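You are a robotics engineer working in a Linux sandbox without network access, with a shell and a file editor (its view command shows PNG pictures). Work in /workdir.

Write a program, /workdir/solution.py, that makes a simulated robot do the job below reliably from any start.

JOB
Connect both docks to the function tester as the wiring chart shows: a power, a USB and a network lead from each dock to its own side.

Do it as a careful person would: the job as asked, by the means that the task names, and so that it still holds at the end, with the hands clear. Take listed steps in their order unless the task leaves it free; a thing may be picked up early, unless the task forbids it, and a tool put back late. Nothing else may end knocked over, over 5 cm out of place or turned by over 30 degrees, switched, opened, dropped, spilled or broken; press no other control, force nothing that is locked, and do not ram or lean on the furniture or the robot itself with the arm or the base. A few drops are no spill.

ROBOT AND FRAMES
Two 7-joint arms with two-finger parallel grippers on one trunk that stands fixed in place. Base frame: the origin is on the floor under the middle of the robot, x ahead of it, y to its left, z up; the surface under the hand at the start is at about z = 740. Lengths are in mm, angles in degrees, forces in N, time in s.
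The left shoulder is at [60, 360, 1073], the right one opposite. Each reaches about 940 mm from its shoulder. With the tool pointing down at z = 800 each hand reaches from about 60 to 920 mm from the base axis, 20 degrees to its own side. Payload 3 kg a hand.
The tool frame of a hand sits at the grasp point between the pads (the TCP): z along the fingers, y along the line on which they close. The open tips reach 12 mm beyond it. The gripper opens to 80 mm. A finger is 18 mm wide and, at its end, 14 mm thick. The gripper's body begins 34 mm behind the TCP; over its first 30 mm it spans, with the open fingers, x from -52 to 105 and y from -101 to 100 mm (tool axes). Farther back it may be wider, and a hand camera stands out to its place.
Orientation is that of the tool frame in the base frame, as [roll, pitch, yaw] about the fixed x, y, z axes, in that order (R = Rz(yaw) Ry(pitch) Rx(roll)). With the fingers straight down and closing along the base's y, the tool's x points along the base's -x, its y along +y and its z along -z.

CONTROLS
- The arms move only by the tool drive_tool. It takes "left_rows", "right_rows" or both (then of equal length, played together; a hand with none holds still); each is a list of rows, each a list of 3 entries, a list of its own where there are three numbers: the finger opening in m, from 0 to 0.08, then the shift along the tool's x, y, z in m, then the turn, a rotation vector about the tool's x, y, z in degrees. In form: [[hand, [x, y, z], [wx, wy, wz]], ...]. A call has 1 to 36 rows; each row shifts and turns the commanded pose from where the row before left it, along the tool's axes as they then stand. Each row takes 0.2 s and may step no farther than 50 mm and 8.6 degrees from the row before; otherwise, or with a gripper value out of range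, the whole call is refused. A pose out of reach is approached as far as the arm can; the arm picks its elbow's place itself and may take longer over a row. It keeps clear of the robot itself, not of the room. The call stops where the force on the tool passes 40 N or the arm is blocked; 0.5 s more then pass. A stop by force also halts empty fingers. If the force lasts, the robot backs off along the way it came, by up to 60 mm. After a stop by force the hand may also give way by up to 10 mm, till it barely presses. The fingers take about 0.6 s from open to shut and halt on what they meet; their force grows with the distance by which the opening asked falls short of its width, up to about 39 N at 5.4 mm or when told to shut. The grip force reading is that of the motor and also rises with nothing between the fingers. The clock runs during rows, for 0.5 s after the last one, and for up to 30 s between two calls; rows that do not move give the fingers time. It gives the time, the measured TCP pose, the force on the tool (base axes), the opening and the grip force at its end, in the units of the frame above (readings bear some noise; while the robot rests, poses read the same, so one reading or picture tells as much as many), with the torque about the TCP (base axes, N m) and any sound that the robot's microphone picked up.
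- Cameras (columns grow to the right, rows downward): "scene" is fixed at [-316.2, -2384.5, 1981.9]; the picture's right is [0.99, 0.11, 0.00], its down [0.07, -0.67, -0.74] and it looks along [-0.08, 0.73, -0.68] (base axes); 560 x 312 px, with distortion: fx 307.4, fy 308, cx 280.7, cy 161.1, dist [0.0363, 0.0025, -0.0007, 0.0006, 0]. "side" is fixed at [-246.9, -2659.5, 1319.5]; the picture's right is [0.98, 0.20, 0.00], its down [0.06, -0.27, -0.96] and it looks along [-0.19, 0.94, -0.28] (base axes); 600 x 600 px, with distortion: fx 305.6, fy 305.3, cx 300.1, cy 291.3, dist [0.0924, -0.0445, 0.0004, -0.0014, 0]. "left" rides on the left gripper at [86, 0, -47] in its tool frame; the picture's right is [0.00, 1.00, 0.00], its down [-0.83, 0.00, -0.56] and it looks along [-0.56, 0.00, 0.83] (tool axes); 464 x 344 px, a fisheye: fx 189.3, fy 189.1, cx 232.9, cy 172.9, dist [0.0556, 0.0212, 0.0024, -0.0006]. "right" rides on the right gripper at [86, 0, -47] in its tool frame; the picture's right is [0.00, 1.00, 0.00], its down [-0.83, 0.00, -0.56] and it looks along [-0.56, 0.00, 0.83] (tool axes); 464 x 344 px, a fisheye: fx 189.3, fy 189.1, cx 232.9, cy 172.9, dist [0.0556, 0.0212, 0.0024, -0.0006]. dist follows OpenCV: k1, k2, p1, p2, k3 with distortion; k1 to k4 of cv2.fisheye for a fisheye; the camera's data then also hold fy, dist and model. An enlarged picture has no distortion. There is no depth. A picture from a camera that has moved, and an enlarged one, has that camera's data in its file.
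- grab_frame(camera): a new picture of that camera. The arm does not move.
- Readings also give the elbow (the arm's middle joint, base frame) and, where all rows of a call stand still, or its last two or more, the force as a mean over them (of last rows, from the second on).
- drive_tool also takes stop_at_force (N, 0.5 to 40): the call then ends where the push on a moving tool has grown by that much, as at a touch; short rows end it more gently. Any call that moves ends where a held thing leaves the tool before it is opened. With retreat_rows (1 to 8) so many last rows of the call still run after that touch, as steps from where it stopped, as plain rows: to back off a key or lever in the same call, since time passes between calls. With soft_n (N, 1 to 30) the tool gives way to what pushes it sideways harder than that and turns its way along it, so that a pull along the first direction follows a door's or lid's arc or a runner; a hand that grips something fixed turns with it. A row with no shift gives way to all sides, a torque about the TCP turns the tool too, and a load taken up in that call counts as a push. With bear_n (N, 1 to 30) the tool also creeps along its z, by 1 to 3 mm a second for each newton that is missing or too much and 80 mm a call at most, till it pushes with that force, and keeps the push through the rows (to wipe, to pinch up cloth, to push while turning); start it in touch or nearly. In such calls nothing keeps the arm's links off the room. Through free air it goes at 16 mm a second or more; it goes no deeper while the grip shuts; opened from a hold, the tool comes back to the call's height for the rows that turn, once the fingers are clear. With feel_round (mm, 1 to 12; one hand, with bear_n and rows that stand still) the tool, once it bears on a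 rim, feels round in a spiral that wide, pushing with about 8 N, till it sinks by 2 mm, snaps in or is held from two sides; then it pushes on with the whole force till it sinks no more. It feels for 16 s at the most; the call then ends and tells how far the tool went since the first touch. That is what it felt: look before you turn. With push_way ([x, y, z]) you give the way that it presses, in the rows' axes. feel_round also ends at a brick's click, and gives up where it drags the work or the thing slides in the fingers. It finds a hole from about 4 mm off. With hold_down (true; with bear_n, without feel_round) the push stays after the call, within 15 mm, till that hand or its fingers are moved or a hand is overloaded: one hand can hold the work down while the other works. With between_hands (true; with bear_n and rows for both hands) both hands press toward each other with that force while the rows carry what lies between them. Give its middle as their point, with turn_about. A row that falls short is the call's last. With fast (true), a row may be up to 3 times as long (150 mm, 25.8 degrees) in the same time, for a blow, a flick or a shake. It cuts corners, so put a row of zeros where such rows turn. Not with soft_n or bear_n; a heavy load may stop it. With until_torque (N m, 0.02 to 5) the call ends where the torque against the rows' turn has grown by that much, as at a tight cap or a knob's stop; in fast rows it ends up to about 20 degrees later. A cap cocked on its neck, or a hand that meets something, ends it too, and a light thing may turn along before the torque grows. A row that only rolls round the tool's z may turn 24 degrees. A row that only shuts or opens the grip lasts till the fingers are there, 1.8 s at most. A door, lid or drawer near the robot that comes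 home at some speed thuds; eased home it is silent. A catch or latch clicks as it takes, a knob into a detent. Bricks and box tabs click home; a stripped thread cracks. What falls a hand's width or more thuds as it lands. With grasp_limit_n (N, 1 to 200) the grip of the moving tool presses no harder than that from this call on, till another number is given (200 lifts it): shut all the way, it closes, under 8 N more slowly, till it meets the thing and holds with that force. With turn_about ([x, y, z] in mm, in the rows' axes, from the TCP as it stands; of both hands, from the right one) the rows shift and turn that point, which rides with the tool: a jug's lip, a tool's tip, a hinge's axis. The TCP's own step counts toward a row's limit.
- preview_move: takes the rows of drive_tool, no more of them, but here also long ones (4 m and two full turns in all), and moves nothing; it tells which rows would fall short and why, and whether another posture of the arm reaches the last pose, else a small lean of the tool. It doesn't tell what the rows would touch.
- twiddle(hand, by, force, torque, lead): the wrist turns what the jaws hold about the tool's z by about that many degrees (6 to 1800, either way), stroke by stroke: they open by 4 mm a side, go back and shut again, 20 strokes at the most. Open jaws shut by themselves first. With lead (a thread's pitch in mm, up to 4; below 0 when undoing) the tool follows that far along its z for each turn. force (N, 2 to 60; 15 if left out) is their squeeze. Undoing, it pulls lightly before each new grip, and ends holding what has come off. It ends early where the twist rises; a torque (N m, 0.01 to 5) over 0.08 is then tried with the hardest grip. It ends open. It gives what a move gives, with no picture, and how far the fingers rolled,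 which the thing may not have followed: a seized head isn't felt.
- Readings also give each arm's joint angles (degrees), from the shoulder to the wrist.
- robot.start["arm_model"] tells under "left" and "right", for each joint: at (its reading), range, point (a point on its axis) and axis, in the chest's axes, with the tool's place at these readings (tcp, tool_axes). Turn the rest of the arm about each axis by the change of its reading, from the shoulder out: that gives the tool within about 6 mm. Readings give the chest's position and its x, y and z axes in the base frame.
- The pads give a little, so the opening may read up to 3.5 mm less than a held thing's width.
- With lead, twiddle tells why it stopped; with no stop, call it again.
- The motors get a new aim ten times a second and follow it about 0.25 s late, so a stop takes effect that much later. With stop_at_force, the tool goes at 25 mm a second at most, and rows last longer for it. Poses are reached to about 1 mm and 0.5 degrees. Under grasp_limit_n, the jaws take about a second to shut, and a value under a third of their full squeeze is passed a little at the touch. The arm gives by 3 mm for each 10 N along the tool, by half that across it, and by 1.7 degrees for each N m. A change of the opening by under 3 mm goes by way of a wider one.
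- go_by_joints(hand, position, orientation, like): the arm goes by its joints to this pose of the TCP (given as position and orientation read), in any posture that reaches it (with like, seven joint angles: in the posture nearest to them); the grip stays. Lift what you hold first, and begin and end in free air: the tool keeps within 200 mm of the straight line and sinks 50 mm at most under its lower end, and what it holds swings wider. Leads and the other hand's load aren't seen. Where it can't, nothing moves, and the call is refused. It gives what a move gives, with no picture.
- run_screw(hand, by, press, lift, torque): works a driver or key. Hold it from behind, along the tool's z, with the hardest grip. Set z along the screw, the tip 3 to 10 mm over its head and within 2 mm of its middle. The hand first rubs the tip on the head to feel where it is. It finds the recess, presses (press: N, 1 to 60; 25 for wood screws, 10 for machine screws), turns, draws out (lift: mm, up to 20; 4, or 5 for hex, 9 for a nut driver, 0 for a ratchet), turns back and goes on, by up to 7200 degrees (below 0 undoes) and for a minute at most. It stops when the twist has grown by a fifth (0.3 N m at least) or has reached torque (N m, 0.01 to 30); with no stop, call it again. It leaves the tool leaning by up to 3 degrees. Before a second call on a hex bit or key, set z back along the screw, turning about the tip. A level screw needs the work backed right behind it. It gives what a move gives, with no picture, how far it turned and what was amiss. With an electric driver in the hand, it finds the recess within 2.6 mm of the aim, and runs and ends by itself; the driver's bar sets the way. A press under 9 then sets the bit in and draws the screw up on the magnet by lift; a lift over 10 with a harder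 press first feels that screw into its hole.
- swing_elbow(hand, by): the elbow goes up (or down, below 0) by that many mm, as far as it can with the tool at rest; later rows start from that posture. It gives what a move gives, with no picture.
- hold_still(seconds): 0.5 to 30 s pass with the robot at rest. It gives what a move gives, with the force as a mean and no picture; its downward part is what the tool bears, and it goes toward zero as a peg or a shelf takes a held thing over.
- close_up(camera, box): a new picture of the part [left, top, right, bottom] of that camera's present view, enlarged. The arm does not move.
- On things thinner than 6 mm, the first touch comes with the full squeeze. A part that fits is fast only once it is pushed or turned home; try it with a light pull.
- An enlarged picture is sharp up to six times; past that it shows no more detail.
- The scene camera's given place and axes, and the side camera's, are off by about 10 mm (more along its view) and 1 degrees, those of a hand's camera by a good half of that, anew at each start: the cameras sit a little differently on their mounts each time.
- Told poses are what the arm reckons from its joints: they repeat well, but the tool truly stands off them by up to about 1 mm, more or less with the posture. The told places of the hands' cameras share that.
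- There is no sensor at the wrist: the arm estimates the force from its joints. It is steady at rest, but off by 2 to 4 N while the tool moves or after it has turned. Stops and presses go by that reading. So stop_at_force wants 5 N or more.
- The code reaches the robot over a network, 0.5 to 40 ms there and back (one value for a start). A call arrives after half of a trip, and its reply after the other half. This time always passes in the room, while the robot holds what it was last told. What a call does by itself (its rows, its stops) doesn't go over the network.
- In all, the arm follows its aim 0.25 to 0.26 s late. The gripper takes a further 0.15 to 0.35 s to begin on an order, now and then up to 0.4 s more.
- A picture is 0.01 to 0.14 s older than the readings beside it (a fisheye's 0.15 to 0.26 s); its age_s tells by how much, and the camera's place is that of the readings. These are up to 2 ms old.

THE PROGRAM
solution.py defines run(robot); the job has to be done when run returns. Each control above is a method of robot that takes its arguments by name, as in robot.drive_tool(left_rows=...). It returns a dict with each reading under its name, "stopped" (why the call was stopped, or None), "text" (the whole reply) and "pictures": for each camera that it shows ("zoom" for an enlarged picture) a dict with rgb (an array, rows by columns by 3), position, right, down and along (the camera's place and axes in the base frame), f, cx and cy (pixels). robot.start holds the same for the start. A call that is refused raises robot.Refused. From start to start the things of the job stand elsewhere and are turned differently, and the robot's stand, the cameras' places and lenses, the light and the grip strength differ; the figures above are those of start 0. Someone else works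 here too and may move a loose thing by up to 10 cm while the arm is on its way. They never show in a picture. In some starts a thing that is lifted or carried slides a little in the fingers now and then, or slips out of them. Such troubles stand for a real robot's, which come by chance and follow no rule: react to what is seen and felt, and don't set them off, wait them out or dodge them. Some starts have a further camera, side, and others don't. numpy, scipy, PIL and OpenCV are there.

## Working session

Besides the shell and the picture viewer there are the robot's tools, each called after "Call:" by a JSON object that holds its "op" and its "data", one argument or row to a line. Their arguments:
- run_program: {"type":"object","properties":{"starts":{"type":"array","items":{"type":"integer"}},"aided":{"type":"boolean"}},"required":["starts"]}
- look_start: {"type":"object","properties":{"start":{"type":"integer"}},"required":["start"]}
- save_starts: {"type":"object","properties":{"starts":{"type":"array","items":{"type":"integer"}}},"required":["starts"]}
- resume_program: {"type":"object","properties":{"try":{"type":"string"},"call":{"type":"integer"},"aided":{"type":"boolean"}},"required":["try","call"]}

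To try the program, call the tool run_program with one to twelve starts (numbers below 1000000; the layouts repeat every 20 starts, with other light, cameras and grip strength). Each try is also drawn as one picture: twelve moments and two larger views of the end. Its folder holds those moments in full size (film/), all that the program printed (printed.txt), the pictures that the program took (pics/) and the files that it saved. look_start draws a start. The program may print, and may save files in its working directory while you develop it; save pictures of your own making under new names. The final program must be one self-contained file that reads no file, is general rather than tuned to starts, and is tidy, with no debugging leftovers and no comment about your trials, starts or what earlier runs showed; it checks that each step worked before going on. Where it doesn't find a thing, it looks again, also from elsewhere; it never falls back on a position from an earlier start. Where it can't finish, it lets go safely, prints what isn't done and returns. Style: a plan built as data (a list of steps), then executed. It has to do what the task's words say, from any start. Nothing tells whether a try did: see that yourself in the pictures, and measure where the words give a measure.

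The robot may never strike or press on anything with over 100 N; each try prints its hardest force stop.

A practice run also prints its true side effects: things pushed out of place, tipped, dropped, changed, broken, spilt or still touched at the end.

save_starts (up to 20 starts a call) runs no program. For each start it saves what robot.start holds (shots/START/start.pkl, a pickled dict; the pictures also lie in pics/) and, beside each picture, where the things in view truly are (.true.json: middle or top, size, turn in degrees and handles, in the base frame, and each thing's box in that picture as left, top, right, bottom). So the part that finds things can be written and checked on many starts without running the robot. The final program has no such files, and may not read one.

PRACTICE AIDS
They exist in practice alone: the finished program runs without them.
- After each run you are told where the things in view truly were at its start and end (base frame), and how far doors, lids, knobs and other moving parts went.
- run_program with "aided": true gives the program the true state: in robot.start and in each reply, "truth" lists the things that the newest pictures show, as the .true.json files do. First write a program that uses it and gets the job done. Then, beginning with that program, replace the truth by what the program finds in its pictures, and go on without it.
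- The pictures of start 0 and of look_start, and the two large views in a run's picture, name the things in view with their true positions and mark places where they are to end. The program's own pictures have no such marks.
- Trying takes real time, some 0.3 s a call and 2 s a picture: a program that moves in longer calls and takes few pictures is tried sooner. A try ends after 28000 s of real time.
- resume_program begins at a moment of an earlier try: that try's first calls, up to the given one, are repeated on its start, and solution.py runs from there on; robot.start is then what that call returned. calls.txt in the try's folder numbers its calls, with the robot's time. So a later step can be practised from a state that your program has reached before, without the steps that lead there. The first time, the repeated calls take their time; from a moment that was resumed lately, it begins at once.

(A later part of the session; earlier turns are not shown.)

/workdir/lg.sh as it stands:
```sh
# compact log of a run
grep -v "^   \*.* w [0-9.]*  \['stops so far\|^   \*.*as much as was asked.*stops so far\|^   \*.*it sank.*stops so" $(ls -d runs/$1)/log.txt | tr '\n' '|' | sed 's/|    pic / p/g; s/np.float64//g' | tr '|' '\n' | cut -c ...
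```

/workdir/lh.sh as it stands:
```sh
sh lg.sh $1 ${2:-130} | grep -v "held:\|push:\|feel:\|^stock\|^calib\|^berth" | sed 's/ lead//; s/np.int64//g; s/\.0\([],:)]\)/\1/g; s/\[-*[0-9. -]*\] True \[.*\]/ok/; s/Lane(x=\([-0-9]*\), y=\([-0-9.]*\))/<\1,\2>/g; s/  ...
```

Call:
{"op": "run_program", "data": {
  "starts": [81,84,86,93,97,134,112,80,82,83,85,87]
}}

```text
start 81: the program ran to its end; ended at 1567 s after 972 calls; force stops 0; side effects: none; picture: runs/040_start81/film.png
truly, at the start (base frame, mm): power lead middle [364.0, 96.0, 743.0]; power plug middle [467.0, 97.0, 746.0], turned -104.0 degrees; power plug middle [454.0, 46.0, 746.0], turned -104.0 degrees; usb lead middle [374.0, 251.0, 745.0]; usb plug middle [462.0, 305.0, 744.0], turned -78.0 degrees; usb plug middle [477.0, 255.0, 744.0], turned -72.0 degrees; network lead middle [370.0, 222.0, 745.0]; network plug middle [471.0, 192.0, 747.0], turned -121.0 degrees; network plug middle [442.0, 146.0, 747.0], turned -122.0 degrees; power lead middle [361.0, -100.0, 743.0]; power plug middle [459.0, -133.0, 746.0], turned -123.0 degrees; power plug middle [430.0, -177.0, 746.0], turned -123.0 degrees; usb lead middle [353.0, -21.0, 742.0]; usb plug middle [456.0, -30.0, 744.0], turned -110.0 degrees; usb plug middle [438.0, -79.0, 744.0], turned -110.0 degrees; network lead middle [329.0, -207.0, 743.0]
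truly, at the end (base frame, mm): power lead middle [419.0, 155.0, 760.0]; power plug middle [516.0, 194.0, 776.0], turned -90.0 degrees; power plug middle [516.0, 114.0, 776.0], turned -90.0 degrees; usb lead middle [424.0, 152.0, 759.0]; usb plug middle [516.0, 230.0, 776.0], turned -90.0 degrees; usb plug middle [516.0, 78.0, 776.0], turned -90.0 degrees; network lead middle [437.0, 155.0, 758.0]; network plug middle [519.0, 266.0, 776.0], turned -90.0 degrees; network plug middle [519.0, 42.0, 775.0], turned -91.0 degrees; power lead middle [419.0, -134.0, 759.0]; power plug middle [516.0, -94.0, 776.0], turned -90.0 degrees; power plug middle [516.0, -174.0, 776.0], turned -90.0 degrees; usb lead middle [423.0, -134.0, 765.0]; usb plug middle [516.0, -58.0, 776.0], turned -90.0 degrees; usb plug middle [516.0, -210.0, 776.0], turned -90.0 degrees; network lead middle [436.0, -133.0, 765.0]
630 connect right USB lead: the right arm was stopped on its way
972 All six leads are plugged in.

start 84: the program ran to its end; ended at 2002 s after 1226 calls; force stops 5, the hardest at 40 N; side effects: none; picture: runs/040_start84/film.png
truly, at the start (base frame, mm): power lead middle [403.0, 159.0, 743.0]; power plug middle [491.0, 214.0, 746.0], turned -73.0 degrees; power plug middle [506.0, 164.0, 746.0], turned -75.0 degrees; usb lead middle [294.0, 335.0, 742.0]; usb plug middle [393.0, 364.0, 744.0], turned -89.0 degrees; usb plug middle [394.0, 312.0, 744.0], turned -89.0 degrees; network lead middle [302.0, 181.0, 744.0]; network plug middle [398.0, 222.0, 747.0], turned -81.0 degrees; network plug middle [406.0, 170.0, 747.0], turned -82.0 degrees; power lead middle [375.0, -137.0, 750.0]; power plug middle [468.0, -98.0, 746.0], turned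 -81.0 degrees; power plug middle [476.0, -150.0, 746.0], turned -82.0 degrees; usb lead middle [375.0, 78.0, 744.0]; usb plug middle [475.0, 52.0, 744.0], turned -117.0 degrees; usb plug middle [449.0, 7.0, 744.0], turned -121.0 degrees; network lead middle [310.0, -140.0, 743.0]
truly, at the end (base frame, mm): power lead middle [419.0, 205.0, 760.0]; power plug middle [516.0, 244.0, 776.0], turned -90.0 degrees; power plug middle [516.0, 164.0, 776.0], turned -90.0 degrees; usb lead middle [424.0, 202.0, 759.0]; usb plug middle [516.0, 280.0, 776.0], turned -90.0 degrees; usb plug middle [516.0, 128.0, 776.0], turned -90.0 degrees; network lead middle [437.0, 205.0, 760.0]; network plug middle [519.0, 316.0, 776.0], turned -90.0 degrees; network plug middle [519.0, 92.0, 776.0], turned -90.0 degrees; power lead middle [424.0, -99.0, 768.0]; power plug middle [516.0, -44.0, 776.0], turned -90.0 degrees; power plug middle [516.0, -124.0, 776.0], turned -89.0 degrees; usb lead middle [424.0, -84.0, 759.0]; usb plug middle [516.0, -8.0, 776.0], turned -90.0 degrees; usb plug middle [516.0, -160.0, 776.0], turned -90.0 degrees; network lead middle [437.0, -85.0, 760.0]
122 sort_out right: the fingers shut to 10.2 mm instead of 4 mm
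226 sort_out right: the fingers shut to 11.6 mm instead of 4 mm
786 connect right power lead: the fingers shut to 0.0 mm instead of 12 mm
1226 All six leads are plugged in.

start 86: the program ran to its end; ended at 2295 s after 1422 calls; force stops 0; side effects: none; picture: runs/040_start86/film.png
truly, at the start (base frame, mm): power lead middle [385.0, 56.0, 744.0]; power plug middle [484.0, 86.0, 746.0], turned -88.0 degrees; power plug middle [484.0, 34.0, 746.0], turned -90.0 degrees; usb lead middle [376.0, 302.0, 742.0]; usb plug middle [475.0, 331.0, 744.0], turned -88.0 degrees; usb plug middle [477.0, 279.0, 744.0], turned -88.0 degrees; network lead middle [366.0, 210.0, 743.0]; network plug middle [464.0, 173.0, 747.0], turned -125.0 degrees; network plug middle [435.0, 130.0, 747.0], turned -125.0 degrees; power lead middle [338.0, -207.0, 744.0]; power plug middle [409.0, -132.0, 746.0], turned -58.0 degrees; power plug middle [437.0, -175.0, 746.0], turned -58.0 degrees; usb lead middle [307.0, 29.0, 742.0]; usb plug middle [406.0, 57.0, 744.0], turned -90.0 degrees; usb plug middle [406.0, 5.0, 744.0], turned -89.0 degrees; network lead middle [327.0, -203.0, 745.0]
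truly, at the end (base frame, mm): power lead middle [419.0, 154.0, 763.0]; power plug middle [516.0, 114.0, 776.0], turned 90.0 degrees; power plug middle [516.0, 194.0, 776.0], turned 90.0 degrees; usb lead middle [424.0, 152.0, 759.0]; usb plug middle [516.0, 230.0, 776.0], turned -90.0 degrees; usb plug middle [516.0, 78.0, 776.0], turned -90.0 degrees; network lead middle [438.0, 154.0, 759.0]; network plug middle [519.0, 266.0, 776.0], turned -90.0 degrees; network plug middle [519.0, 42.0, 776.0], turned -90.0 degrees; power lead middle [419.0, -135.0, 759.0]; power plug middle [516.0, -94.0, 776.0], turned -90.0 degrees; power plug middle [516.0, -174.0, 776.0], turned -90.0 degrees; usb lead middle [423.0, -134.0, 763.0]; usb plug middle [516.0, -58.0, 776.0], turned -90.0 degrees; usb plug middle [516.0, -210.0, 776.0], turned -90.0 degrees; network lead middle [437.0, -135.0, 762.0]
473 sort_out right: a move was refused: it found no way there; nothing moved
534 sort_out right: a move was refused: it found no way there; nothing moved
586 sort_out right: a move was refused: it found no way there; nothing moved
1422 All six leads are plugged in.

start 93: the program ran to its end; ended at 1410 s after 874 calls; force stops 0; side effects: none; picture: runs/040_start93/film.png
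truly, at the start (base frame, mm): power lead middle [478.0, 67.0, 743.0]; power plug middle [575.0, 103.0, 746.0], turned -83.0 degrees; power plug middle [581.0, 52.0, 746.0], turned -84.0 degrees; usb lead middle [372.0, 195.0, 742.0]; usb plug middle [473.0, 219.0, 744.0], turned -92.0 degrees; usb plug middle [471.0, 167.0, 744.0], turned -92.0 degrees; network lead middle [468.0, 120.0, 748.0]; network plug middle [543.0, 191.0, 747.0], turned -59.0 degrees; network plug middle [570.0, 146.0, 747.0], turned -59.0 degrees; power lead middle [380.0, -130.0, 743.0]; power plug middle [476.0, -91.0, 746.0], turned -83.0 degrees; power plug middle [483.0, -143.0, 746.0], turned -83.0 degrees; usb lead middle [443.0, 2.0, 742.0]; usb plug middle [546.0, 10.0, 744.0], turned -98.0 degrees; usb plug middle [537.0, -41.0, 744.0], turned -101.0 degrees; network lead middle [516.0, -362.0, 743.0]
truly, at the end (base frame, mm): power lead middle [519.0, 155.0, 760.0]; power plug middle [616.0, 194.0, 776.0], turned -90.0 degrees; power plug middle [616.0, 114.0, 775.0], turned -90.0 degrees; usb lead middle [524.0, 155.0, 760.0]; usb plug middle [616.0, 230.0, 776.0], turned -90.0 degrees; usb plug middle [616.0, 78.0, 776.0], turned -90.0 degrees; network lead middle [537.0, 156.0, 761.0]; network plug middle [619.0, 266.0, 776.0], turned -90.0 degrees; network plug middle [619.0, 42.0, 776.0], turned -90.0 degrees; power lead middle [519.0, -133.0, 760.0]; power plug middle [616.0, -94.0, 776.0], turned -90.0 degrees; power plug middle [616.0, -174.0, 776.0], turned -90.0 degrees; usb lead middle [523.0, -134.0, 763.0]; usb plug middle [616.0, -58.0, 776.0], turned -90.0 degrees; usb plug middle [616.0, -210.0, 776.0], turned -90.0 degrees; network lead middle [538.0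, -134.0, 760.0]
874 All six leads are plugged in.

start 97: the program ran to its end; ended at 1511 s after 927 calls; force stops 0; side effects: none; picture: runs/040_start97/film.png
truly, at the start (base frame, mm): power lead middle [463.0, 42.0, 743.0]; power plug middle [558.0, 82.0, 746.0], turned -82.0 degrees; power plug middle [565.0, 30.0, 746.0], turned -82.0 degrees; usb lead middle [410.0, 219.0, 742.0]; usb plug middle [487.0, 287.0, 744.0], turned -63.0 degrees; usb plug middle [511.0, 241.0, 744.0], turned -66.0 degrees; network lead middle [427.0, 165.0, 744.0]; network plug middle [532.0, 178.0, 747.0], turned -96.0 degrees; network plug middle [524.0, 127.0, 747.0], turned -99.0 degrees; power lead middle [512.0, -153.0, 745.0]; power plug middle [618.0, -142.0, 746.0], turned -98.0 degrees; power plug middle [602.0, -194.0, 746.0], turned -94.0 degrees; usb lead middle [527.0, -118.0, 742.0]; usb plug middle [602.0, -47.0, 744.0], turned -61.0 degrees; usb plug middle [626.0, -93.0, 744.0], turned -62.0 degrees; network lead middle [471.0, -213.0, 743.0]
truly, at the end (base frame, mm): power lead middle [569.0, 155.0, 761.0]; power plug middle [666.0, 194.0, 776.0], turned -90.0 degrees; power plug middle [666.0, 114.0, 776.0], turned -90.0 degrees; usb lead middle [574.0, 155.0, 759.0]; usb plug middle [666.0, 230.0, 776.0], turned -90.0 degrees; usb plug middle [666.0, 78.0, 776.0], turned -90.0 degrees; network lead middle [588.0, 154.0, 759.0]; network plug middle [669.0, 266.0, 776.0], turned -90.0 degrees; network plug middle [669.0, 42.0, 776.0], turned -90.0 degrees; power lead middle [569.0, -131.0, 759.0]; power plug middle [666.0, -94.0, 776.0], turned -90.0 degrees; power plug middle [666.0, -174.0, 776.0], turned -90.0 degrees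; usb lead middle [573.0, -134.0, 766.0]; usb plug middle [666.0, -58.0, 777.0], turned -90.0 degrees; usb plug middle [666.0, -210.0, 776.0], turned -90.0 degrees; network lead middle [586.0, -133.0, 765.0]
927 All six leads are plugged in.

start 134: the program ran to its end; ended at 1481 s after 940 calls; force stops 0; side effects: none; picture: runs/040_start134/film.png
truly, at the start (base frame, mm): power lead middle [371.0, 56.0, 744.0]; power plug middle [469.0, 97.0, 746.0], turned -81.0 degrees; power plug middle [470.0, 46.0, 746.0], turned -80.0 degrees; usb lead middle [278.0, 232.0, 742.0]; usb plug middle [358.0, 297.0, 744.0], turned -66.0 degrees; usb plug middle [379.0, 249.0, 744.0], turned -66.0 degrees; network lead middle [288.0, 148.0, 743.0]; network plug middle [389.0, 176.0, 747.0], turned -89.0 degrees; network plug middle [390.0, 124.0, 747.0], turned -89.0 degrees; power lead middle [373.0, -149.0, 743.0]; power plug middle [472.0, -121.0, 746.0], turned -89.0 degrees; power plug middle [473.0, -173.0, 746.0], turned -89.0 degrees; usb lead middle [346.0, -7.0, 743.0]; usb plug middle [449.0, -10.0, 745.0], turned -105.0 degrees; usb plug middle [434.0, -60.0, 744.0], turned -106.0 degrees; network lead middle [481.0, -281.0, 743.0]
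truly, at the end (base frame, mm): power lead middle [419.0, 155.0, 761.0]; power plug middle [516.0, 194.0, 776.0], turned -90.0 degrees; power plug middle [516.0, 114.0, 776.0], turned -90.0 degrees; usb lead middle [424.0, 155.0, 759.0]; usb plug middle [516.0, 230.0, 776.0], turned -90.0 degrees; usb plug middle [516.0, 78.0, 776.0], turned -90.0 degrees; network lead middle [438.0, 155.0, 759.0]; network plug middle [519.0, 266.0, 776.0], turned -90.0 degrees; network plug middle [519.0, 42.0, 776.0], turned -90.0 degrees; power lead middle [419.0, -133.0, 759.0]; power plug middle [516.0, -94.0, 776.0], turned -90.0 degrees; power plug middle [516.0, -174.0, 776.0], turned -90.0 degrees; usb lead middle [423.0, -134.0, 764.0]; usb plug middle [516.0, -58.0, 776.0], turned -90.0 degrees; usb plug middle [516.0, -210.0, 776.0], turned -90.0 degrees; network lead middle [436.0, -134.0, 765.0]
940 All six leads are plugged in.

start 112: the program ran to its end; ended at 1352 s after 872 calls; force stops 0; side effects: none; picture: runs/040_start112/film.png
truly, at the start (base frame, mm): power lead middle [502.0, 99.0, 743.0]; power plug middle [608.0, 104.0, 746.0], turned -111.0 degrees; power plug middle [589.0, 55.0, 746.0], turned -111.0 degrees; usb lead middle [530.0, 325.0, 742.0]; usb plug middle [631.0, 304.0, 744.0], turned -117.0 degrees; usb plug middle [608.0, 257.0, 744.0], turned -117.0 degrees; network lead middle [431.0, 156.0, 743.0]; network plug middle [531.0, 189.0, 747.0], turned -86.0 degrees; network plug middle [534.0, 137.0, 747.0], turned -86.0 degrees; power lead middle [479.0, -172.0, 745.0]; power plug middle [573.0, -127.0, 746.0], turned -77.0 degrees; power plug middle [581.0, -178.0, 746.0], turned -78.0 degrees; usb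 lead middle [531.0, 0.0, 742.0]; usb plug middle [633.0, 7.0, 744.0], turned -101.0 degrees; usb plug middle [623.0, -44.0, 744.0], turned -101.0 degrees; network lead middle [513.0, -207.0, 759.0]
truly, at the end (base frame, mm): power lead middle [570.0, 142.0, 761.0]; power plug middle [666.0, 194.0, 776.0], turned -90.0 degrees; power plug middle [666.0, 114.0, 776.0], turned -90.0 degrees; usb lead middle [574.0, 155.0, 760.0]; usb plug middle [666.0, 230.0, 776.0], turned -90.0 degrees; usb plug middle [666.0, 78.0, 776.0], turned -91.0 degrees; network lead middle [588.0, 154.0, 760.0]; network plug middle [669.0, 266.0, 776.0], turned -90.0 degrees; network plug middle [669.0, 42.0, 776.0], turned -90.0 degrees; power lead middle [569.0, -133.0, 759.0]; power plug middle [666.0, -94.0, 776.0], turned -90.0 degrees; power plug middle [666.0, -174.0, 776.0], turned -90.0 degrees; usb lead middle [573.0, -134.0, 765.0]; usb plug middle [666.0, -58.0, 776.0], turned -90.0 degrees; usb plug middle [666.0, -210.0, 776.0], turned -90.0 degrees; network lead middle [586.0, -134.0, 765.0]
872 All six leads are plugged in.

start 80: the program ran to its end; ended at 1365 s after 861 calls; force stops 0; side effects: none; picture: runs/040_start80/film.png
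truly, at the start (base frame, mm): power lead middle [387.0, 74.0, 743.0]; power plug middle [489.0, 92.0, 746.0], turned -95.0 degrees; power plug middle [485.0, 40.0, 746.0], turned -95.0 degrees; usb lead middle [414.0, 306.0, 742.0]; usb plug middle [517.0, 305.0, 744.0], turned -105.0 degrees; usb plug middle [503.0, 255.0, 744.0], turned -105.0 degrees; network lead middle [306.0, 71.0, 742.0]; network plug middle [401.0, 114.0, 747.0], turned -80.0 degrees; network plug middle [410.0, 63.0, 747.0], turned -80.0 degrees; power lead middle [353.0, -157.0, 743.0]; power plug middle [452.0, -128.0, 746.0], turned -88.0 degrees; power plug middle [454.0, -180.0, 746.0], turned -88.0 degrees; usb lead middle [360.0, -41.0, 742.0]; usb plug middle [457.0, -6.0, 744.0], turned -85.0 degrees; usb plug middle [462.0, -58.0, 744.0], turned -85.0 degrees; network lead middle [414.0, -232.0, 743.0]
truly, at the end (base frame, mm): power lead middle [469.0, 155.0, 761.0]; power plug middle [566.0, 194.0, 776.0], turned -90.0 degrees; power plug middle [566.0, 114.0, 776.0], turned -90.0 degrees; usb lead middle [474.0, 154.0, 759.0]; usb plug middle [566.0, 230.0, 776.0], turned -90.0 degrees; usb plug middle [566.0, 78.0, 776.0], turned -90.0 degrees; network lead middle [488.0, 155.0, 759.0]; network plug middle [569.0, 266.0, 776.0], turned -90.0 degrees; network plug middle [569.0, 42.0, 776.0], turned -90.0 degrees; power lead middle [469.0, -133.0, 759.0]; power plug middle [566.0, -94.0, 776.0], turned -90.0 degrees; power plug middle [566.0, -174.0, 776.0], turned -90.0 degrees; usb lead middle [473.0, -134.0, 765.0]; usb plug middle [566.0, -58.0, 776.0], turned -90.0 degrees; usb plug middle [566.0, -210.0, 776.0], turned -90.0 degrees; network lead middle [486.0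, -134.0, 765.0]
861 All six leads are plugged in.

start 82: the program ran to its end; ended at 1723 s after 1071 calls; force stops 0; side effects: none; picture: runs/040_start82/film.png
truly, at the start (base frame, mm): power lead middle [468.0, 109.0, 743.0]; power plug middle [571.0, 104.0, 746.0], turned -107.0 degrees; power plug middle [555.0, 54.0, 746.0], turned -108.0 degrees; usb lead middle [445.0, 189.0, 742.0]; usb plug middle [542.0, 226.0, 744.0], turned -84.0 degrees; usb plug middle [547.0, 174.0, 744.0], turned -84.0 degrees; network lead middle [556.0, 116.0, 744.0]; network plug middle [631.0, 188.0, 747.0], turned -61.0 degrees; network plug middle [656.0, 142.0, 747.0], turned -61.0 degrees; power lead middle [491.0, -123.0, 743.0]; power plug middle [594.0, -132.0, 746.0], turned -110.0 degrees; power plug middle [576.0, -181.0, 746.0], turned -110.0 degrees; usb lead middle [522.0, 4.0, 742.0]; usb plug middle [623.0, -15.0, 744.0], turned -116.0 degrees; usb plug middle [600.0, -62.0, 744.0], turned -116.0 degrees; network lead middle [536.0, -287.0, 743.0]
truly, at the end (base frame, mm): power lead middle [569.0, 154.0, 761.0]; power plug middle [666.0, 194.0, 776.0], turned -90.0 degrees; power plug middle [666.0, 114.0, 776.0], turned -90.0 degrees; usb lead middle [574.0, 154.0, 759.0]; usb plug middle [666.0, 230.0, 776.0], turned -90.0 degrees; usb plug middle [666.0, 78.0, 776.0], turned -90.0 degrees; network lead middle [588.0, 153.0, 758.0]; network plug middle [669.0, 266.0, 776.0], turned -90.0 degrees; network plug middle [669.0, 42.0, 776.0], turned -90.0 degrees; power lead middle [569.0, -134.0, 758.0]; power plug middle [666.0, -94.0, 776.0], turned -90.0 degrees; power plug middle [666.0, -174.0, 776.0], turned -90.0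 degrees; usb lead middle [573.0, -134.0, 764.0]; usb plug middle [666.0, -58.0, 776.0], turned -90.0 degrees; usb plug middle [666.0, -210.0, 775.0], turned -90.0 degrees; network lead middle [586.0, -134.0, 764.0]
367 sort_out right: there is no open place for the plug
1071 All six leads are plugged in.

start 83: the program ran to its end; ended at 1152 s after 751 calls; force stops 0; side effects: none; picture: runs/040_start83/film.png
truly, at the start (base frame, mm): power lead middle [517.0, 26.0, 747.0]; power plug middle [587.0, 100.0, 746.0], turned -57.0 degrees; power plug middle [615.0, 57.0, 746.0], turned -57.0 degrees; usb lead middle [541.0, 202.0, 742.0]; usb plug middle [640.0, 231.0, 744.0], turned -89.0 degrees; usb plug middle [642.0, 179.0, 744.0], turned -89.0 degrees; network lead middle [406.0, 84.0, 742.0]; network plug middle [505.0, 119.0, 747.0], turned -85.0 degrees; network plug middle [509.0, 67.0, 747.0], turned -85.0 degrees; power lead middle [394.0, -64.0, 741.0]; power plug middle [494.0, -38.0, 746.0], turned -90.0 degrees; power plug middle [494.0, -90.0, 746.0], turned -90.0 degrees; usb lead middle [519.0, -89.0, 744.0]; usb plug middle [622.0, -100.0, 744.0], turned -114.0 degrees; usb plug middle [601.0, -147.0, 744.0], turned -114.0 degrees; network lead middle [652.0, -374.0, 743.0]
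truly, at the end (base frame, mm): power lead middle [569.0, 157.0, 764.0]; power plug middle [666.0, 194.0, 776.0], turned -90.0 degrees; power plug middle [666.0, 114.0, 776.0], turned -90.0 degrees; usb lead middle [574.0, 154.0, 759.0]; usb plug middle [666.0, 230.0, 775.0], turned -90.0 degrees; usb plug middle [666.0, 78.0, 776.0], turned -90.0 degrees; network lead middle [588.0, 155.0, 759.0]; network plug middle [669.0, 266.0, 776.0], turned -90.0 degrees; network plug middle [669.0, 42.0, 776.0], turned -90.0 degrees; power lead middle [569.0, -135.0, 760.0]; power plug middle [666.0, -94.0, 776.0], turned -90.0 degrees; power plug middle [666.0, -174.0, 776.0], turned -90.0 degrees; usb lead middle [574.0, -136.0, 759.0]; usb plug middle [666.0, -58.0, 776.0], turned -90.0 degrees; usb plug middle [666.0, -210.0, 776.0], turned -90.0 degrees; network lead middle [588.0, -133.0, 759.0]
751 All six leads are plugged in.

start 85: the program ran to its end; ended at 1142 s after 756 calls; force stops 0; side effects: none; picture: runs/040_start85/film.png
truly, at the start (base frame, mm): power lead middle [510.0, 96.0, 743.0]; power plug middle [611.0, 120.0, 746.0], turned -91.0 degrees; power plug middle [610.0, 68.0, 746.0], turned -91.0 degrees; usb lead middle [405.0, 201.0, 742.0]; usb plug middle [475.0, 277.0, 744.0], turned -58.0 degrees; usb plug middle [501.0, 236.0, 747.0], turned -52.0 degrees; network lead middle [506.0, 192.0, 743.0]; network plug middle [606.0, 206.0, 747.0], turned -92.0 degrees; network plug middle [607.0, 154.0, 747.0], turned -99.0 degrees; power lead middle [508.0, -154.0, 743.0]; power plug middle [610.0, -135.0, 746.0], turned -94.0 degrees; power plug middle [606.0, -187.0, 746.0], turned -94.0 degrees; usb lead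 middle [538.0, 21.0, 742.0]; usb plug middle [641.0, 29.0, 744.0], turned -101.0 degrees; usb plug middle [631.0, -22.0, 744.0], turned -101.0 degrees; network lead middle [476.0, -325.0, 743.0]
truly, at the end (base frame, mm): power lead middle [569.0, 155.0, 761.0]; power plug middle [666.0, 194.0, 776.0], turned -90.0 degrees; power plug middle [666.0, 114.0, 776.0], turned -90.0 degrees; usb lead middle [574.0, 155.0, 760.0]; usb plug middle [666.0, 230.0, 776.0], turned -90.0 degrees; usb plug middle [666.0, 78.0, 776.0], turned -90.0 degrees; network lead middle [588.0, 154.0, 759.0]; network plug middle [669.0, 266.0, 776.0], turned -90.0 degrees; network plug middle [669.0, 42.0, 776.0], turned -90.0 degrees; power lead middle [569.0, -133.0, 759.0]; power plug middle [666.0, -94.0, 776.0], turned -90.0 degrees; power plug middle [666.0, -174.0, 776.0], turned -90.0 degrees; usb lead middle [573.0, -134.0, 765.0]; usb plug middle [666.0, -58.0, 776.0], turned -90.0 degrees; usb plug middle [666.0, -210.0, 776.0], turned -90.0 degrees; network lead middle [586.0, -133.0, 765.0]
756 All six leads are plugged in.

start 87: the program ran to its end; ended at 1596 s after 997 calls; force stops 0; side effects: none; picture: runs/040_start87/film.png
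truly, at the start (base frame, mm): power lead middle [347.0, 84.0, 743.0]; power plug middle [450.0, 94.0, 746.0], turned -99.0 degrees; power plug middle [442.0, 42.0, 746.0], turned -99.0 degrees; usb lead middle [346.0, 278.0, 742.0]; usb plug middle [447.0, 301.0, 744.0], turned -92.0 degrees; usb plug middle [445.0, 249.0, 744.0], turned -92.0 degrees; network lead middle [345.0, 141.0, 745.0]; network plug middle [434.0, 202.0, 747.0], turned -68.0 degrees; network plug middle [447.0, 150.0, 747.0], turned -67.0 degrees; power lead middle [370.0, -202.0, 743.0]; power plug middle [455.0, -142.0, 746.0], turned -70.0 degrees; power plug middle [472.0, -192.0, 746.0], turned -66.0 degrees; usb lead middle [329.0, -10.0, 742.0]; usb plug middle [432.0, -8.0, 744.0], turned -104.0 degrees; usb plug middle [419.0, -59.0, 744.0], turned -104.0 degrees; network lead middle [303.0, -264.0, 744.0]
truly, at the end (base frame, mm): power lead middle [419.0, 155.0, 760.0]; power plug middle [516.0, 194.0, 776.0], turned -90.0 degrees; power plug middle [516.0, 114.0, 776.0], turned -90.0 degrees; usb lead middle [424.0, 152.0, 759.0]; usb plug middle [516.0, 230.0, 776.0], turned -90.0 degrees; usb plug middle [516.0, 78.0, 776.0], turned -90.0 degrees; network lead middle [438.0, 154.0, 759.0]; network plug middle [519.0, 266.0, 776.0], turned -90.0 degrees; network plug middle [519.0, 42.0, 776.0], turned -90.0 degrees; power lead middle [419.0, -132.0, 759.0]; power plug middle [516.0, -94.0, 776.0], turned -90.0 degrees; power plug middle [516.0, -174.0, 776.0], turned -90.0 degrees; usb lead middle [423.0, -134.0, 765.0]; usb plug middle [516.0, -58.0, 776.0], turned -90.0 degrees; usb plug middle [516.0, -210.0, 777.0], turned -90.0 degrees; network lead middle [436.0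, -134.0, 765.0]
174 sort_out right: the right arm cannot reach there
997 All six leads are plugged in.
```

```bash
cd /workdir; grep -H '^   \*' runs/040*/log.txt | cut -c10-210; grep -l Traceback runs/040*/log.txt; for d in runs/040_*; do echo ${d:9} $(grep ^inspect $d/log.txt | tail -2 | sed 's/np.float64//g; s/-*[0-9]*\.0://g' | tr -d '(){}' | cut -c8-100); done; echo; sh lh.sh 040_start84 400 | cut -c1-230 | sed -n 2,44p
```

```text
start81/log.txt:   * 630 r [ 414.7 -141.5  812.2] F [ 0.7  0.  -0.7] w 0.0 stopped (right hand): the held thing left the tool; the commanded pose is n 
start84/log.txt:   * 122 r [318.4 109.8 753. ] F [-0.4 -3.2  6.2] w 10.2 stopped in row 1 (right hand): the force on the tool passed its limit at 40 
start84/log.txt:   * 226 r [313.1 102.1 753.5] F [ 1.2  1.6 -0.1] w 11.6 stopped in row 1 (right hand): the force on the tool passed its limit at 40 
start84/log.txt:   * 227 r [312.8 101.7 753. ] F [1.  0.6 0.4] w 11.4 stopped in row 1 (right hand): the force on the tool passed its limit at 40 
start84/log.txt:   * 603 r [279.2 184.1 753.2] F [ 0.1 -1.1 -0.7] w 2.4 stopped in row 1 (right hand): the force on the tool passed its limit at 40 
start84/log.txt:   * 786 r [ 424.3 -128.5  767. ] F [-1.9  1.3  0.2] w 0.0 stopped in row 2 (right hand): the force on the tool passed its limit at 40 
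start112 -0.75, -0.75, -1.0, -0.75, -0.75, -1.0 -0.25, 0.0, -0.25, -0.5, -0.5, -0.5
start134 -0.25, -0.25, -0.25, 0.0, -0.25, -0.5 -1.25, -1.25, -1.25, -0.5, -0.25, -0.25
start80 -0.75, -0.75, -0.75, -0.75, -0.75, -0.75 -0.75, -0.5, -0.5, -0.75, -0.75, -0.75
start81 0.25, -0.25, -0.25, -0.25, -0.5, -0.5 -0.5, 0.25, -0.5, -0.25, 0.0, -0.25
start82 -0.5, -0.5, -0.5, -0.5, -0.5, -0.75 0.0, 0.75, 0.25, -0.25, -0.25, 0.0
start83 -0.5, -0.5, -0.75, -0.5, -0.5, -0.75 -0.5, -0.5, -0.75, -0.5, -0.5, -0.75
start84 -0.25, -0.25, -0.25, -0.75, -0.75, -0.75 -0.25, 0.0, -0.25, 0.0, -0.25, -0.25
start85 -0.5, -0.5, -0.5, 0.0, 0.0, -0.25 -0.75, -0.5, -0.5, -1.0, -0.75, -1.0
start86 -0.5, -0.5, -0.5, -0.5, -0.75, -0.75 -0.75, -0.5, -0.75, -0.5, -0.25, -0.5
start87 0.0, 0.0, 0.0, -0.5, -0.25, -0.5 -1.0, -0.75, -1.0, -0.5, -0.5, -0.5
start93 -0.5, -0.5, -0.5, -0.75, -0.75, -0.75 -1.25, -1.0, -1.0, -0.75, -0.5, -0.5
start97 -0.75, -0.75, -0.75, -0.5, -0.5, -0.5 -0.75, -0.5, -0.25, -0.5, -0.25, -0.25

lay out r.USB [<-155,-54>, <-100,-55>]  p114
== r.USB (-79,-54 -30°) (-53,-8 -24°) lift r.at [-211.   49.] to <-155,-54>
   * 122 r [318.4 109.8 753. ] F [-0.4 -3.2  6.2] w 10.2 stopped in row 1 (r.hand): the force on the tool passed its limit at 40  G cost 0.0 open 18 yaw 64 z 0.3 width 10.2
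!! 122 sort_out right: the fingers shut to 10.2 mm instead of 4 mm p132 p136 p140 p150 p154 p158
lay out l.USB [<-65,319>, <-50,345>]  p162
== l.USB (-131,251 0°) (-131,303 0°) p165 move l.USB (-135,303 1°) by 17.0 at 4.0 G cost 0.0 open 29 yaw 1 z 0.3 width 16.0 L (-75,357 0°) p184
== l.USB (-126,251 -30°) (-74,357 0°) p187 move l.USB (-129,252 -31° 0.89) by 17.0 at 4.0 G cost 0.0 open 29 yaw -31 z 0.6 width 16.2 L (-76,283 0° 0.89) p208
== l.USB (-73,282 0°) (-73,357 6°)
lay out r.USB [<-155,-54>, <-100,-55>]  p218
== r.USB (-80,-53 -30°) (-58,-6 -30°) lift r.at [-216.   41.] to <-155,-54>
   * 226 r [313.1 102.1 753.5] F [ 1.2  1.6 -0.1] w 11.6 stopped in row 1 (r.hand): the force on the tool passed its limit at 40  G cost 0.7 open 18 yaw 86 z 0.8 width 11.6
!! 226 sort_out right: the fingers shut to 11.6 mm instead of 4 mm
   * 227 r [312.8 101.7 753. ] F [1.  0.6 0.4] w 11.4 stopped in row 1 (r.hand): the force on the tool passed its limit at 40  p236 p240 p244 p254 p258 p262
lay out r.USB [<-155,-54>, <-100,-55>]  p272
== r.USB (-82,-53 -30°) (-62,-4 -30°) lift r.at [-217.   48.] to <-155,-54> G cost 0.3 open 18 yaw 68 z 0.2 width 3.1 p288 p311
== r.USB (-154,-79 0°) (-160,-16 0°)
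lay out r.pow [<-50,-355>, <-50,-375>]  p315
== r.pow (-53,-210 6°) (-62,-159 6°) lift l.at [-219. -205.] to <-50,-355> G cost 1.2 open 18 yaw -85 z -0.1 width 2.4 p341 p369
== r.pow (-65,-401 0°) (-52,-326 0°)
lay out r.net [<-100,-254>, <-100,-255>]  p372
== r.net (-144,-272 -30°) (-120,-226 -30°) lift l.at [-276. -167.] to <-100,-254> G cost 0.7 open 18 yaw -106 z 0.2 width 2.6 p396 p423
== r.net (-98,-296 -6°) (-105,-220 0°)
lay out r.pow [<-100,-154>, <-50,-355>]  p426
== r.pow (-64,-401 0°) (-52,-326 0°) lift l.at [-217. -354.] to <-100,-154> G cost 0.7 open 18 yaw -96 z 0.3 width 2.4 p454 p481
== r.pow (-103,-188 0°) (-104,-117 6°)
lay out l.net [<-50,405>, <-100,205>]  p491
== l.net (-125,109 6°) (-133,161 6°) p494 move l.net (-133,161 9°) by 15.0 at 4.0 G cost 0.0 open 27 yaw 9 z 0.6 width 14.3 L (-92,180 0°) p513
== l.net (-122,111 -12°) (-91,180 0°) p516 move l.net (-123,112 -10°) by 15.0 at 4.0 G cost 2.9 open 20 yaw -10 z 3.6 width 13.9 L (-84,106 0°) p536
== l.net (-84,105 0°) (-91,179 6°)
lay out l.USB [<-65,319>, <-50,345>]  p540
== l.USB (-72,282 0°) (-74,357 6°) p543 move l.USB (-75,356 2°) by 17.0 at 4.0 G cost 0.0 open 29 yaw 2 z 0.9 width 16.0 L (-48,349 0°) p563
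== l.USB (-72,282 -12°) (-45,349 0°) p566 move l.USB (-75,283 -9°) by 17.0 at 4.0 G cost 0.0 open 29 yaw -9 z 0.4 width 16.0 L (-57,291 0°) p584
== l.USB (-52,291 0°) (-44,349 0°)
lay out l.net [<-50,405>, <-100,205>]  p588
== l.net (-83,106 0°) (-91,180 6°) lift r.at [-251.  123.] to <-100,205>
   * 603 r [279.2 184.1 753.2] F [ 0.1 -1.1 -0.7] w 2.4 stopped in row 1 (r.hand): the force on the tool passed its limit at 40  G cost 0.7 open 18 yaw 98 z 0.5 width 2.4 p611 p637
== l.net (-101,170 0°) (-103,245 0°)
lay out l.pow [<-155,54>, <-100,45>]  p640
== l.pow (-24,104 18°) (-39,154 18°) lift l.at [-189.   81.] to <-155,54> G cost 0.3 open 18 yaw -74 z -0.1 width 2.4 p656 p677
== l.pow (-152,26 0°) (-154,92 6°)
lay out l.net [<-100,154>, <-50,405>]  p681
== l.net (-101,171 0°) (-104,246 0°) lift r.at [-264.  205.] to <-100,154> G cost 0.7 open 18 yaw 94 z 1.0 width 2.4 p704 p730
== l.net (-100,118 -6°) (-106,191 -6°) p740
```

```bash
cd /workdir && for r in 81:630 82:367 87:174; do echo "-- $r"; sh lh.sh 040_start${r%:*} 400 | cut -c1-230 | grep -B3 -A3 "^!! ${r#*:}"; done; echo; sh lh.sh 040_start86 400 | cut -c1-200 | sed -n 2,52p
```

```text
-- 81:630
== r.net [-256] (-75,-268 -54°) p588 plug (-75,-268 -54°) -> -256.0 1.0 G cost 1.0 open 33 yaw -38 z 1.0 width 14.2 ok p617
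== r.USB (-153,-84 0°) (-158,-22 0°) p620 plug (-155,-85 2°) -> -220.0 0.5 G cost 0.5 open 29 yaw 2 z 1.9 width 16.1
   * 630 r [ 414.7 -141.5  812.2] F [ 0.7  0.  -0.7] w 0.0 stopped (r.hand): the held thing l.the tool; the commanded pose is n 
!! 630 connect r.USB: the r.arm was stopped on its way p640
== r.USB (-102,-153 0°) (-154,-23 30°) p644 plug (-103,-151 1°) -> -220.0 0.4 G cost 0.4 open 25 yaw 1 z 0.8 width 16.2 ok p670
== r.USB [-68] (-148,-24 72°) p673 plug (-147,-24 72°) -> -68.0 0.0 G cost 0.0 open 29 yaw 72 z 0.5 width 16.1 ok p705 p709
inspect {-104: (-0.5), -32: (0), -68: (-0.5), -184: (-0.25), -256: (-0.25), -220: (-0.25)} p720
-- 82:367
== l.USB (-83,210 0°) (-85,267 0°)
unhook l.pow ((-2), (11)) (-108,94 -18°) (-23,131 24°) (-70,84 -11°) (-72,84 -11°) (-74,85 -11°) p299 move l.pow (-109,93 -18°) by 12.0 at 4.0 G cost 0.5 open 24 yaw -18 z 3.3 width 11.2 L (-71,83 -11°) p319 p323 p327 p340 p344 p3
unhook l.pow ((0), (12)) (-68,82 -18°) (-21,133 24°) (-85,110 77°) (-85,108 77°) (-86,106 77°) p360 move l.pow (-69,82 -16°) by 12.0 at 4.0 G cost 0.6 open 24 yaw -16 z 3.7 width 11.2
!! 367 sort_out right: there is no open place for the plug p385 p389 p393 p406 p410 p414
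lay out l.USB [<-100,294>, <-50,345>]  p418
== l.USB (-83,210 0°) (-84,267 0°) lift l.at [-250.  232.] to <-100,294> G cost 0.0 open 18 yaw -82 z -0.3 width 2.8 p434 p453
== l.USB (-98,261 0°) (-97,319 0°)
-- 87:174
== r.USB (-156,-88 0°) (-158,-21 0°)
lay out r.pow [<-100,-154>, <-50,-355>]  p173
== r.pow (-56,-202 24°) (-73,-152 18°) lift r.at [-223. -228.] to <-100,-154>
!! 174 sort_out right: the r.arm cannot reach there p177 p181 p185 p195 p199 p204
lay out l.net [<-100,154>, <-50,405>]  p208
== l.net (-85,139 24°) (-97,191 24°) lift r.at [-241.  129.] to <-100,154> G cost 2.1 open 18 yaw 62 z 0.3 width 2.6 p231 p257
== l.net (-110,140 12°) (-110,199 18°)

lay out l.net [<-100,154>, <-50,405>]  p139
== l.net (-96,121 -36°) (-67,164 -36°) lift r.at [-217.  235.] to <-100,154> G cost 0.7 open 18 yaw 56 z 0.0 width 3.0 p163 p189
== l.net (-102,118 0°) (-104,196 0°)
lay out l.USB [<-60,319>, <-50,345>]  p193
== l.USB (-50,269 0°) (-52,320 0°) lift r.at [-218.  288.] to <-60,319> G cost 1.0 open 18 yaw 101 z 0.1 width 3.0 p217 p244
== l.USB (-56,291 0°) (-54,337 0°)
lay out l.pow [<-50,405>, <-50,-355>]  p250
== l.pow (-45,24 0°) (-45,76 0°)
lay out l.pow [<-50,405>, <-50,-355>]  p253
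== l.pow (-46,24 0°) (-46,75 0°) lift l.at [-201.   24.] to <-100,245> G cost 2.7 open 18 yaw -39 z -0.0 width 3.0 p269
  taken <-100,245> p273
  taken <-155,54> p295
== l.pow (-113,218 -24°) (-103,239 0°)
lay out r.USB [<-155,-54>, <-100,-55>]  p306
== r.USB (-121,-5 0°) (-123,46 0°) p309 move r.USB (-122,-5 1°) by 17.0 at 4.0 G cost 0.0 open 29 yaw 1 z 0.8 width 16.2 L (-77,-58 0°) p328
== r.USB (-76,-58 0°) (-119,46 30°) p331 move r.USB (-119,45 28°) by 17.0 at 4.0 G cost 0.0 open 29 yaw 28 z 1.0 width 16.2 L (-77,-0 0°) p350
== r.USB (-77,-58 0°) (-77,-0 0°)
lay out r.USB [<-155,-54>, <-100,-55>]  p353
== r.USB (-77,-59 0°) (-77,-0 0°) lift r.at [-241.  -23.] to <-155,-54> G cost 0.0 open 18 yaw 94 z -0.2 width 3.0 p370 p390
== r.USB (-151,-83 0°) (-160,-20 0°)
unhook r.net ((6), (7)) (-99,-243 -30°) (-92,-186 30°) (-114,-174 55°) (-117,-178 55°) (-120,-182 55°) p394 move r.net (-100,-242 -32°) by 15.0 at 4.0 G cost 0.0 open 27 yaw -32 z 1.2 width 14.5 L (-1
lay out l.pow [<-155,54>, <-100,45>]  p449
== l.pow (-113,218 -24°) (-103,237 -6°)
  topple l.0 -28 [-0.05 -1.   -0.  ] [np.float32(1.0620477), np.float32(1.0628719)] p461
== l.pow (-113,218 -24°) (-103,239 0°) lift r.at [-267.  262.] to <-155,54>
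!! 473 sort_out right: a move was refused: it found no way there; nothing moved p478 p482 p486 p496 p500 p505
lay out l.pow [<-155,54>, <-100,45>]  p510
== l.pow (-113,218 -24°) (-104,239 0°)
  topple l.0 -28 [0.04 1.   0.  ] [np.float32(1.0675669), np.float32(1.068115)] p522
== l.pow (-113,218 -24°) (-103,239 0°) lift r.at [-265.  271.] to <-155,54>
!! 534 sort_out right: a move was refused: it found no way there; nothing moved p539 p543 p547 p557 p561 p566
lay out l.pow [<-155,54>, <-100,45>]  p571
== l.pow (-113,218 -24°) (-104,239 0°) lift r.at [-267.  255.] to <-155,54>
!! 586 sort_out right: a move was refused: it found no way there; nothing moved p592 p596 p600 p610 p614 p619
lay out l.pow [<-155,54>, <-100,45>]  p623
== l.pow (-113,218 -24°) (-104,237 -6°)
  topple l.0 -28 [0.05 1.   0.  ] [np.float32(1.1534094), np.float32(1.1800506)] p635
== l.pow (-114,218 -24°) (-104,237 -6°) lift r.at [-267.  265.] to <-155,54> G cost 2.0 open 18 yaw 85 z -0.4 width 2.6 p660 p686
== l.pow (-159,42 -18° 1.19) (-152,61 12° 1.22)
lay out r.pow [<-50,-355>, <-50,-375>] covered p696
== r.pow (-92,-186 30°) (-122,-141 30°) lift l.at [-239. -258.] to <-50,-355> G cost 3.2 open 9 yaw -24 z 0.6 width 2.6 p725 p754
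== r.pow (-46,-379 -6°) (-48,-343 -12°) p759 p763 p767 p777 p781 p786
lay out r.net [<-75,-254>, <-100,-255>]  p797
== r.net (-128,-279 -24°) (-89,-172 18°) lift r.at [-260. -182.] to <-75,-254> G cost 0.6 open 18 yaw 63 z 0.8 width 2.6 p813 p833
== r.net (-80,-261 12°) (-73,-217 30°)
lay out r.pow [<-100,-154>, <-50,-335>]  p836
== r.pow (-47,-379 -6°) (-49,-343 -12°) lift l.at [-213. -341.] to <-100,-154> G cost 1.0 open 18 yaw -90 z -0.5 width 3.0 p864 p891
== r.pow (-91,-178 0°) (-103,-121 0°) p894
== r.pow (-91,-178 0°) (-103,-122 0°) p897 plug (-104,-121 -1°) -> -104.0 0.0 G cost 0.0 open 24 yaw -1 z 0.4 width 11.2 ok p925
== r.pow [-184] (-88,-180 -24°) p928 plug (-88,-179 -21°) -> -184.0 0.0 G cost 0.0 open 24 yaw -21 z 0.7 width 11.2 ok p956
== r.net (-81,-261 12°) (-73,-217 30°) p959 plug (-74,-218 29°) -> -32.0 0.1 G cost 0.1 open 27 yaw 29 z 0.6 width 14.5 ok p990
```

```bash
cd /workdir; ls; cat final.py; wc -l src/*; grep -n "def hitch" -A45 src/p4*.py
```

```text
__pycache__
base.py
build.sh
cal.py
dev.py
ds.py
e1.py
e2.py
e3.py
e4.py
e5.py
e6.py
e7.py
e8.py
e9.py
ed.py
final.py
final_solution.py
gj.py
kin.py
last.sh
lay.py
lg.sh
lh.sh
mkx.py
montage.py
pan.json
pics
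pics.py
runs
shots
solution.py
src
src_v1
src_v3
src_v4
src_v5
src_v6a
src_v6b
src_v7
src_v8
start0
t1.py
t10.py
t11.py
t12.py
t13.py
t14.py
t15.py
t16.py
t17.py
t18.py
t19.py
t2.py
t20.py
t21.py
t22.py
t23.py
t24.py
t25.py
t26.py
t27.py
t28.py
t29.py
t3.py
t30.py
t31.py
t32.py
t33.py
t4.py
t5.py
t6.py
t7.py
t8.py
t9.py
v
vis.py
"""Builds the clean solution.py from src: no debug part, no note calls."""
import re
src=''.join(open('src/%s.py'%n).read() for n in 'p0 p1 p2 p3 p4'.split())
src=''.join(l for l in src.splitlines(True) if not re.match(r'\s*note(_job|_reply)?\(',l))
assert 'note(' not in src and 'note_' not in src and 'brief(' not in src
compile(src,'solution.py','exec'); open('final_solution.py','w').write(src)
for i,l in enumerate(src.split('\n'),1):
    if len(l)>120: print(i,len(l),l.strip()[:200])
import ast,collections
tree=ast.parse(src)
names=collections.Counter(re.findall(r'[A-Za-z_]\w*',src))
print('used once:',[n for n,c in names.items() if c==1 and (re.search(r'def %s\b|^%s =|import.*\b%s\b|self\.%s\b'%(n,n,n,n),src,re.M))])
for f in [n for n in ast.walk(tree) if isinstance(n,ast.FunctionDef)]:
    st={n.id for n in ast.walk(f) if isinstance(n,ast.Name) and isinstance(n.ctx,ast.Store)}|{a.arg for a in f.args.args}
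    ld={n.id for n in ast.walk(f) if isinstance(n,ast.Name) and isinstance(n.ctx,ast.Load)}
    un=st-ld-{'_','self'}
    if un: print('unused in',f.name,un)
print(len(src.split('\n')),'lines')
    25 src/dbg.py
   161 src/p0.py
   168 src/p1.py
   116 src/p2.py
   225 src/p3.py
   932 src/p4.py
    37 src/x_bight.py
     6 src/x_hang.py
    52 src/x_link.py
    67 src/x_phys.py
    22 src/x_probe.py
    31 src/x_survey.py
    71 src/x_tol.py
    13 src/x_top.py
    65 src/x_tray.py
  1991 total
56:    def hitch(self, other):
57-        """The one crossing that keeps this lead from lying wholly under another, if a plug can be put back over it."""
58-        found = [crossing for crossing in self.crossings(other) if max(crossing.links) < MIDDLE]
59-        over = [crossing for crossing in found if crossing.on_top]
60-        if len(over) != 1 or not other.lies_on(self):
61-            return None
62-        links, spot, _, plug, theirs = over[0]
63-        turns = [wrapped(bearing(one.middle - spot) - bearing(plug.middle - spot)) for one in [theirs] + self.plugs]
64-        passes_mate = turns[0] * sum(turns[1:]) > 0
65-        return None if passes_mate or any(one.plug is plug and one.links < links for one in found) else over[0]
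66-
67-    def blocks(self, panel, lane):
68-        x, y, _ = panel.local(np.vstack([outline(plug) for plug in self.plugs])).T
69-        return lane.contains(x, y).any()
70-
71-
72-def crowding(first, second):
73-    """How much two plugs, each with the cable behind it, are in the way of gripping each other."""
74-    total = 0.0
75-    for one, other in ((first, second), (second, first)):
76-        along, across, _ = np.moveaxis((other.middle - one.middle) @ turn("z", one.yaw), -1, 0)
77-        total = total + np.maximum(0, 40 - np.hypot(along - np.clip(along, -130, 25), across))
78-    return total
79-
80-
81-def outline(plug):
82-    """Points along a plug and its traced cable."""
83-    return np.array([plug.middle + 18 * heading(plug.yaw), plug.middle] + [link.point for link in plug.course])
84-
85-
86-def off_course(plug, point):
87-    """How far a point is from a plug and its traced cable."""
88-    return np.linalg.norm(outline(plug) - point, axis=1).min()
89-
90-
91-def pair_misfit(first, second):
92-    """How unlike two plugs look to the ends of one lead, whose traced halves meet or leave the mat side by side."""
93-    gap = min(off_course(first, outline(second)[-1]), off_course(second, outline(first)[-1]))
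94-    return gap + apart(first, second) / 4
95-
96-
97-def apart(first, second):
98-    return np.linalg.norm((first.middle - second.middle)[:2])
99-
100-
101-def merged(plugs):
```

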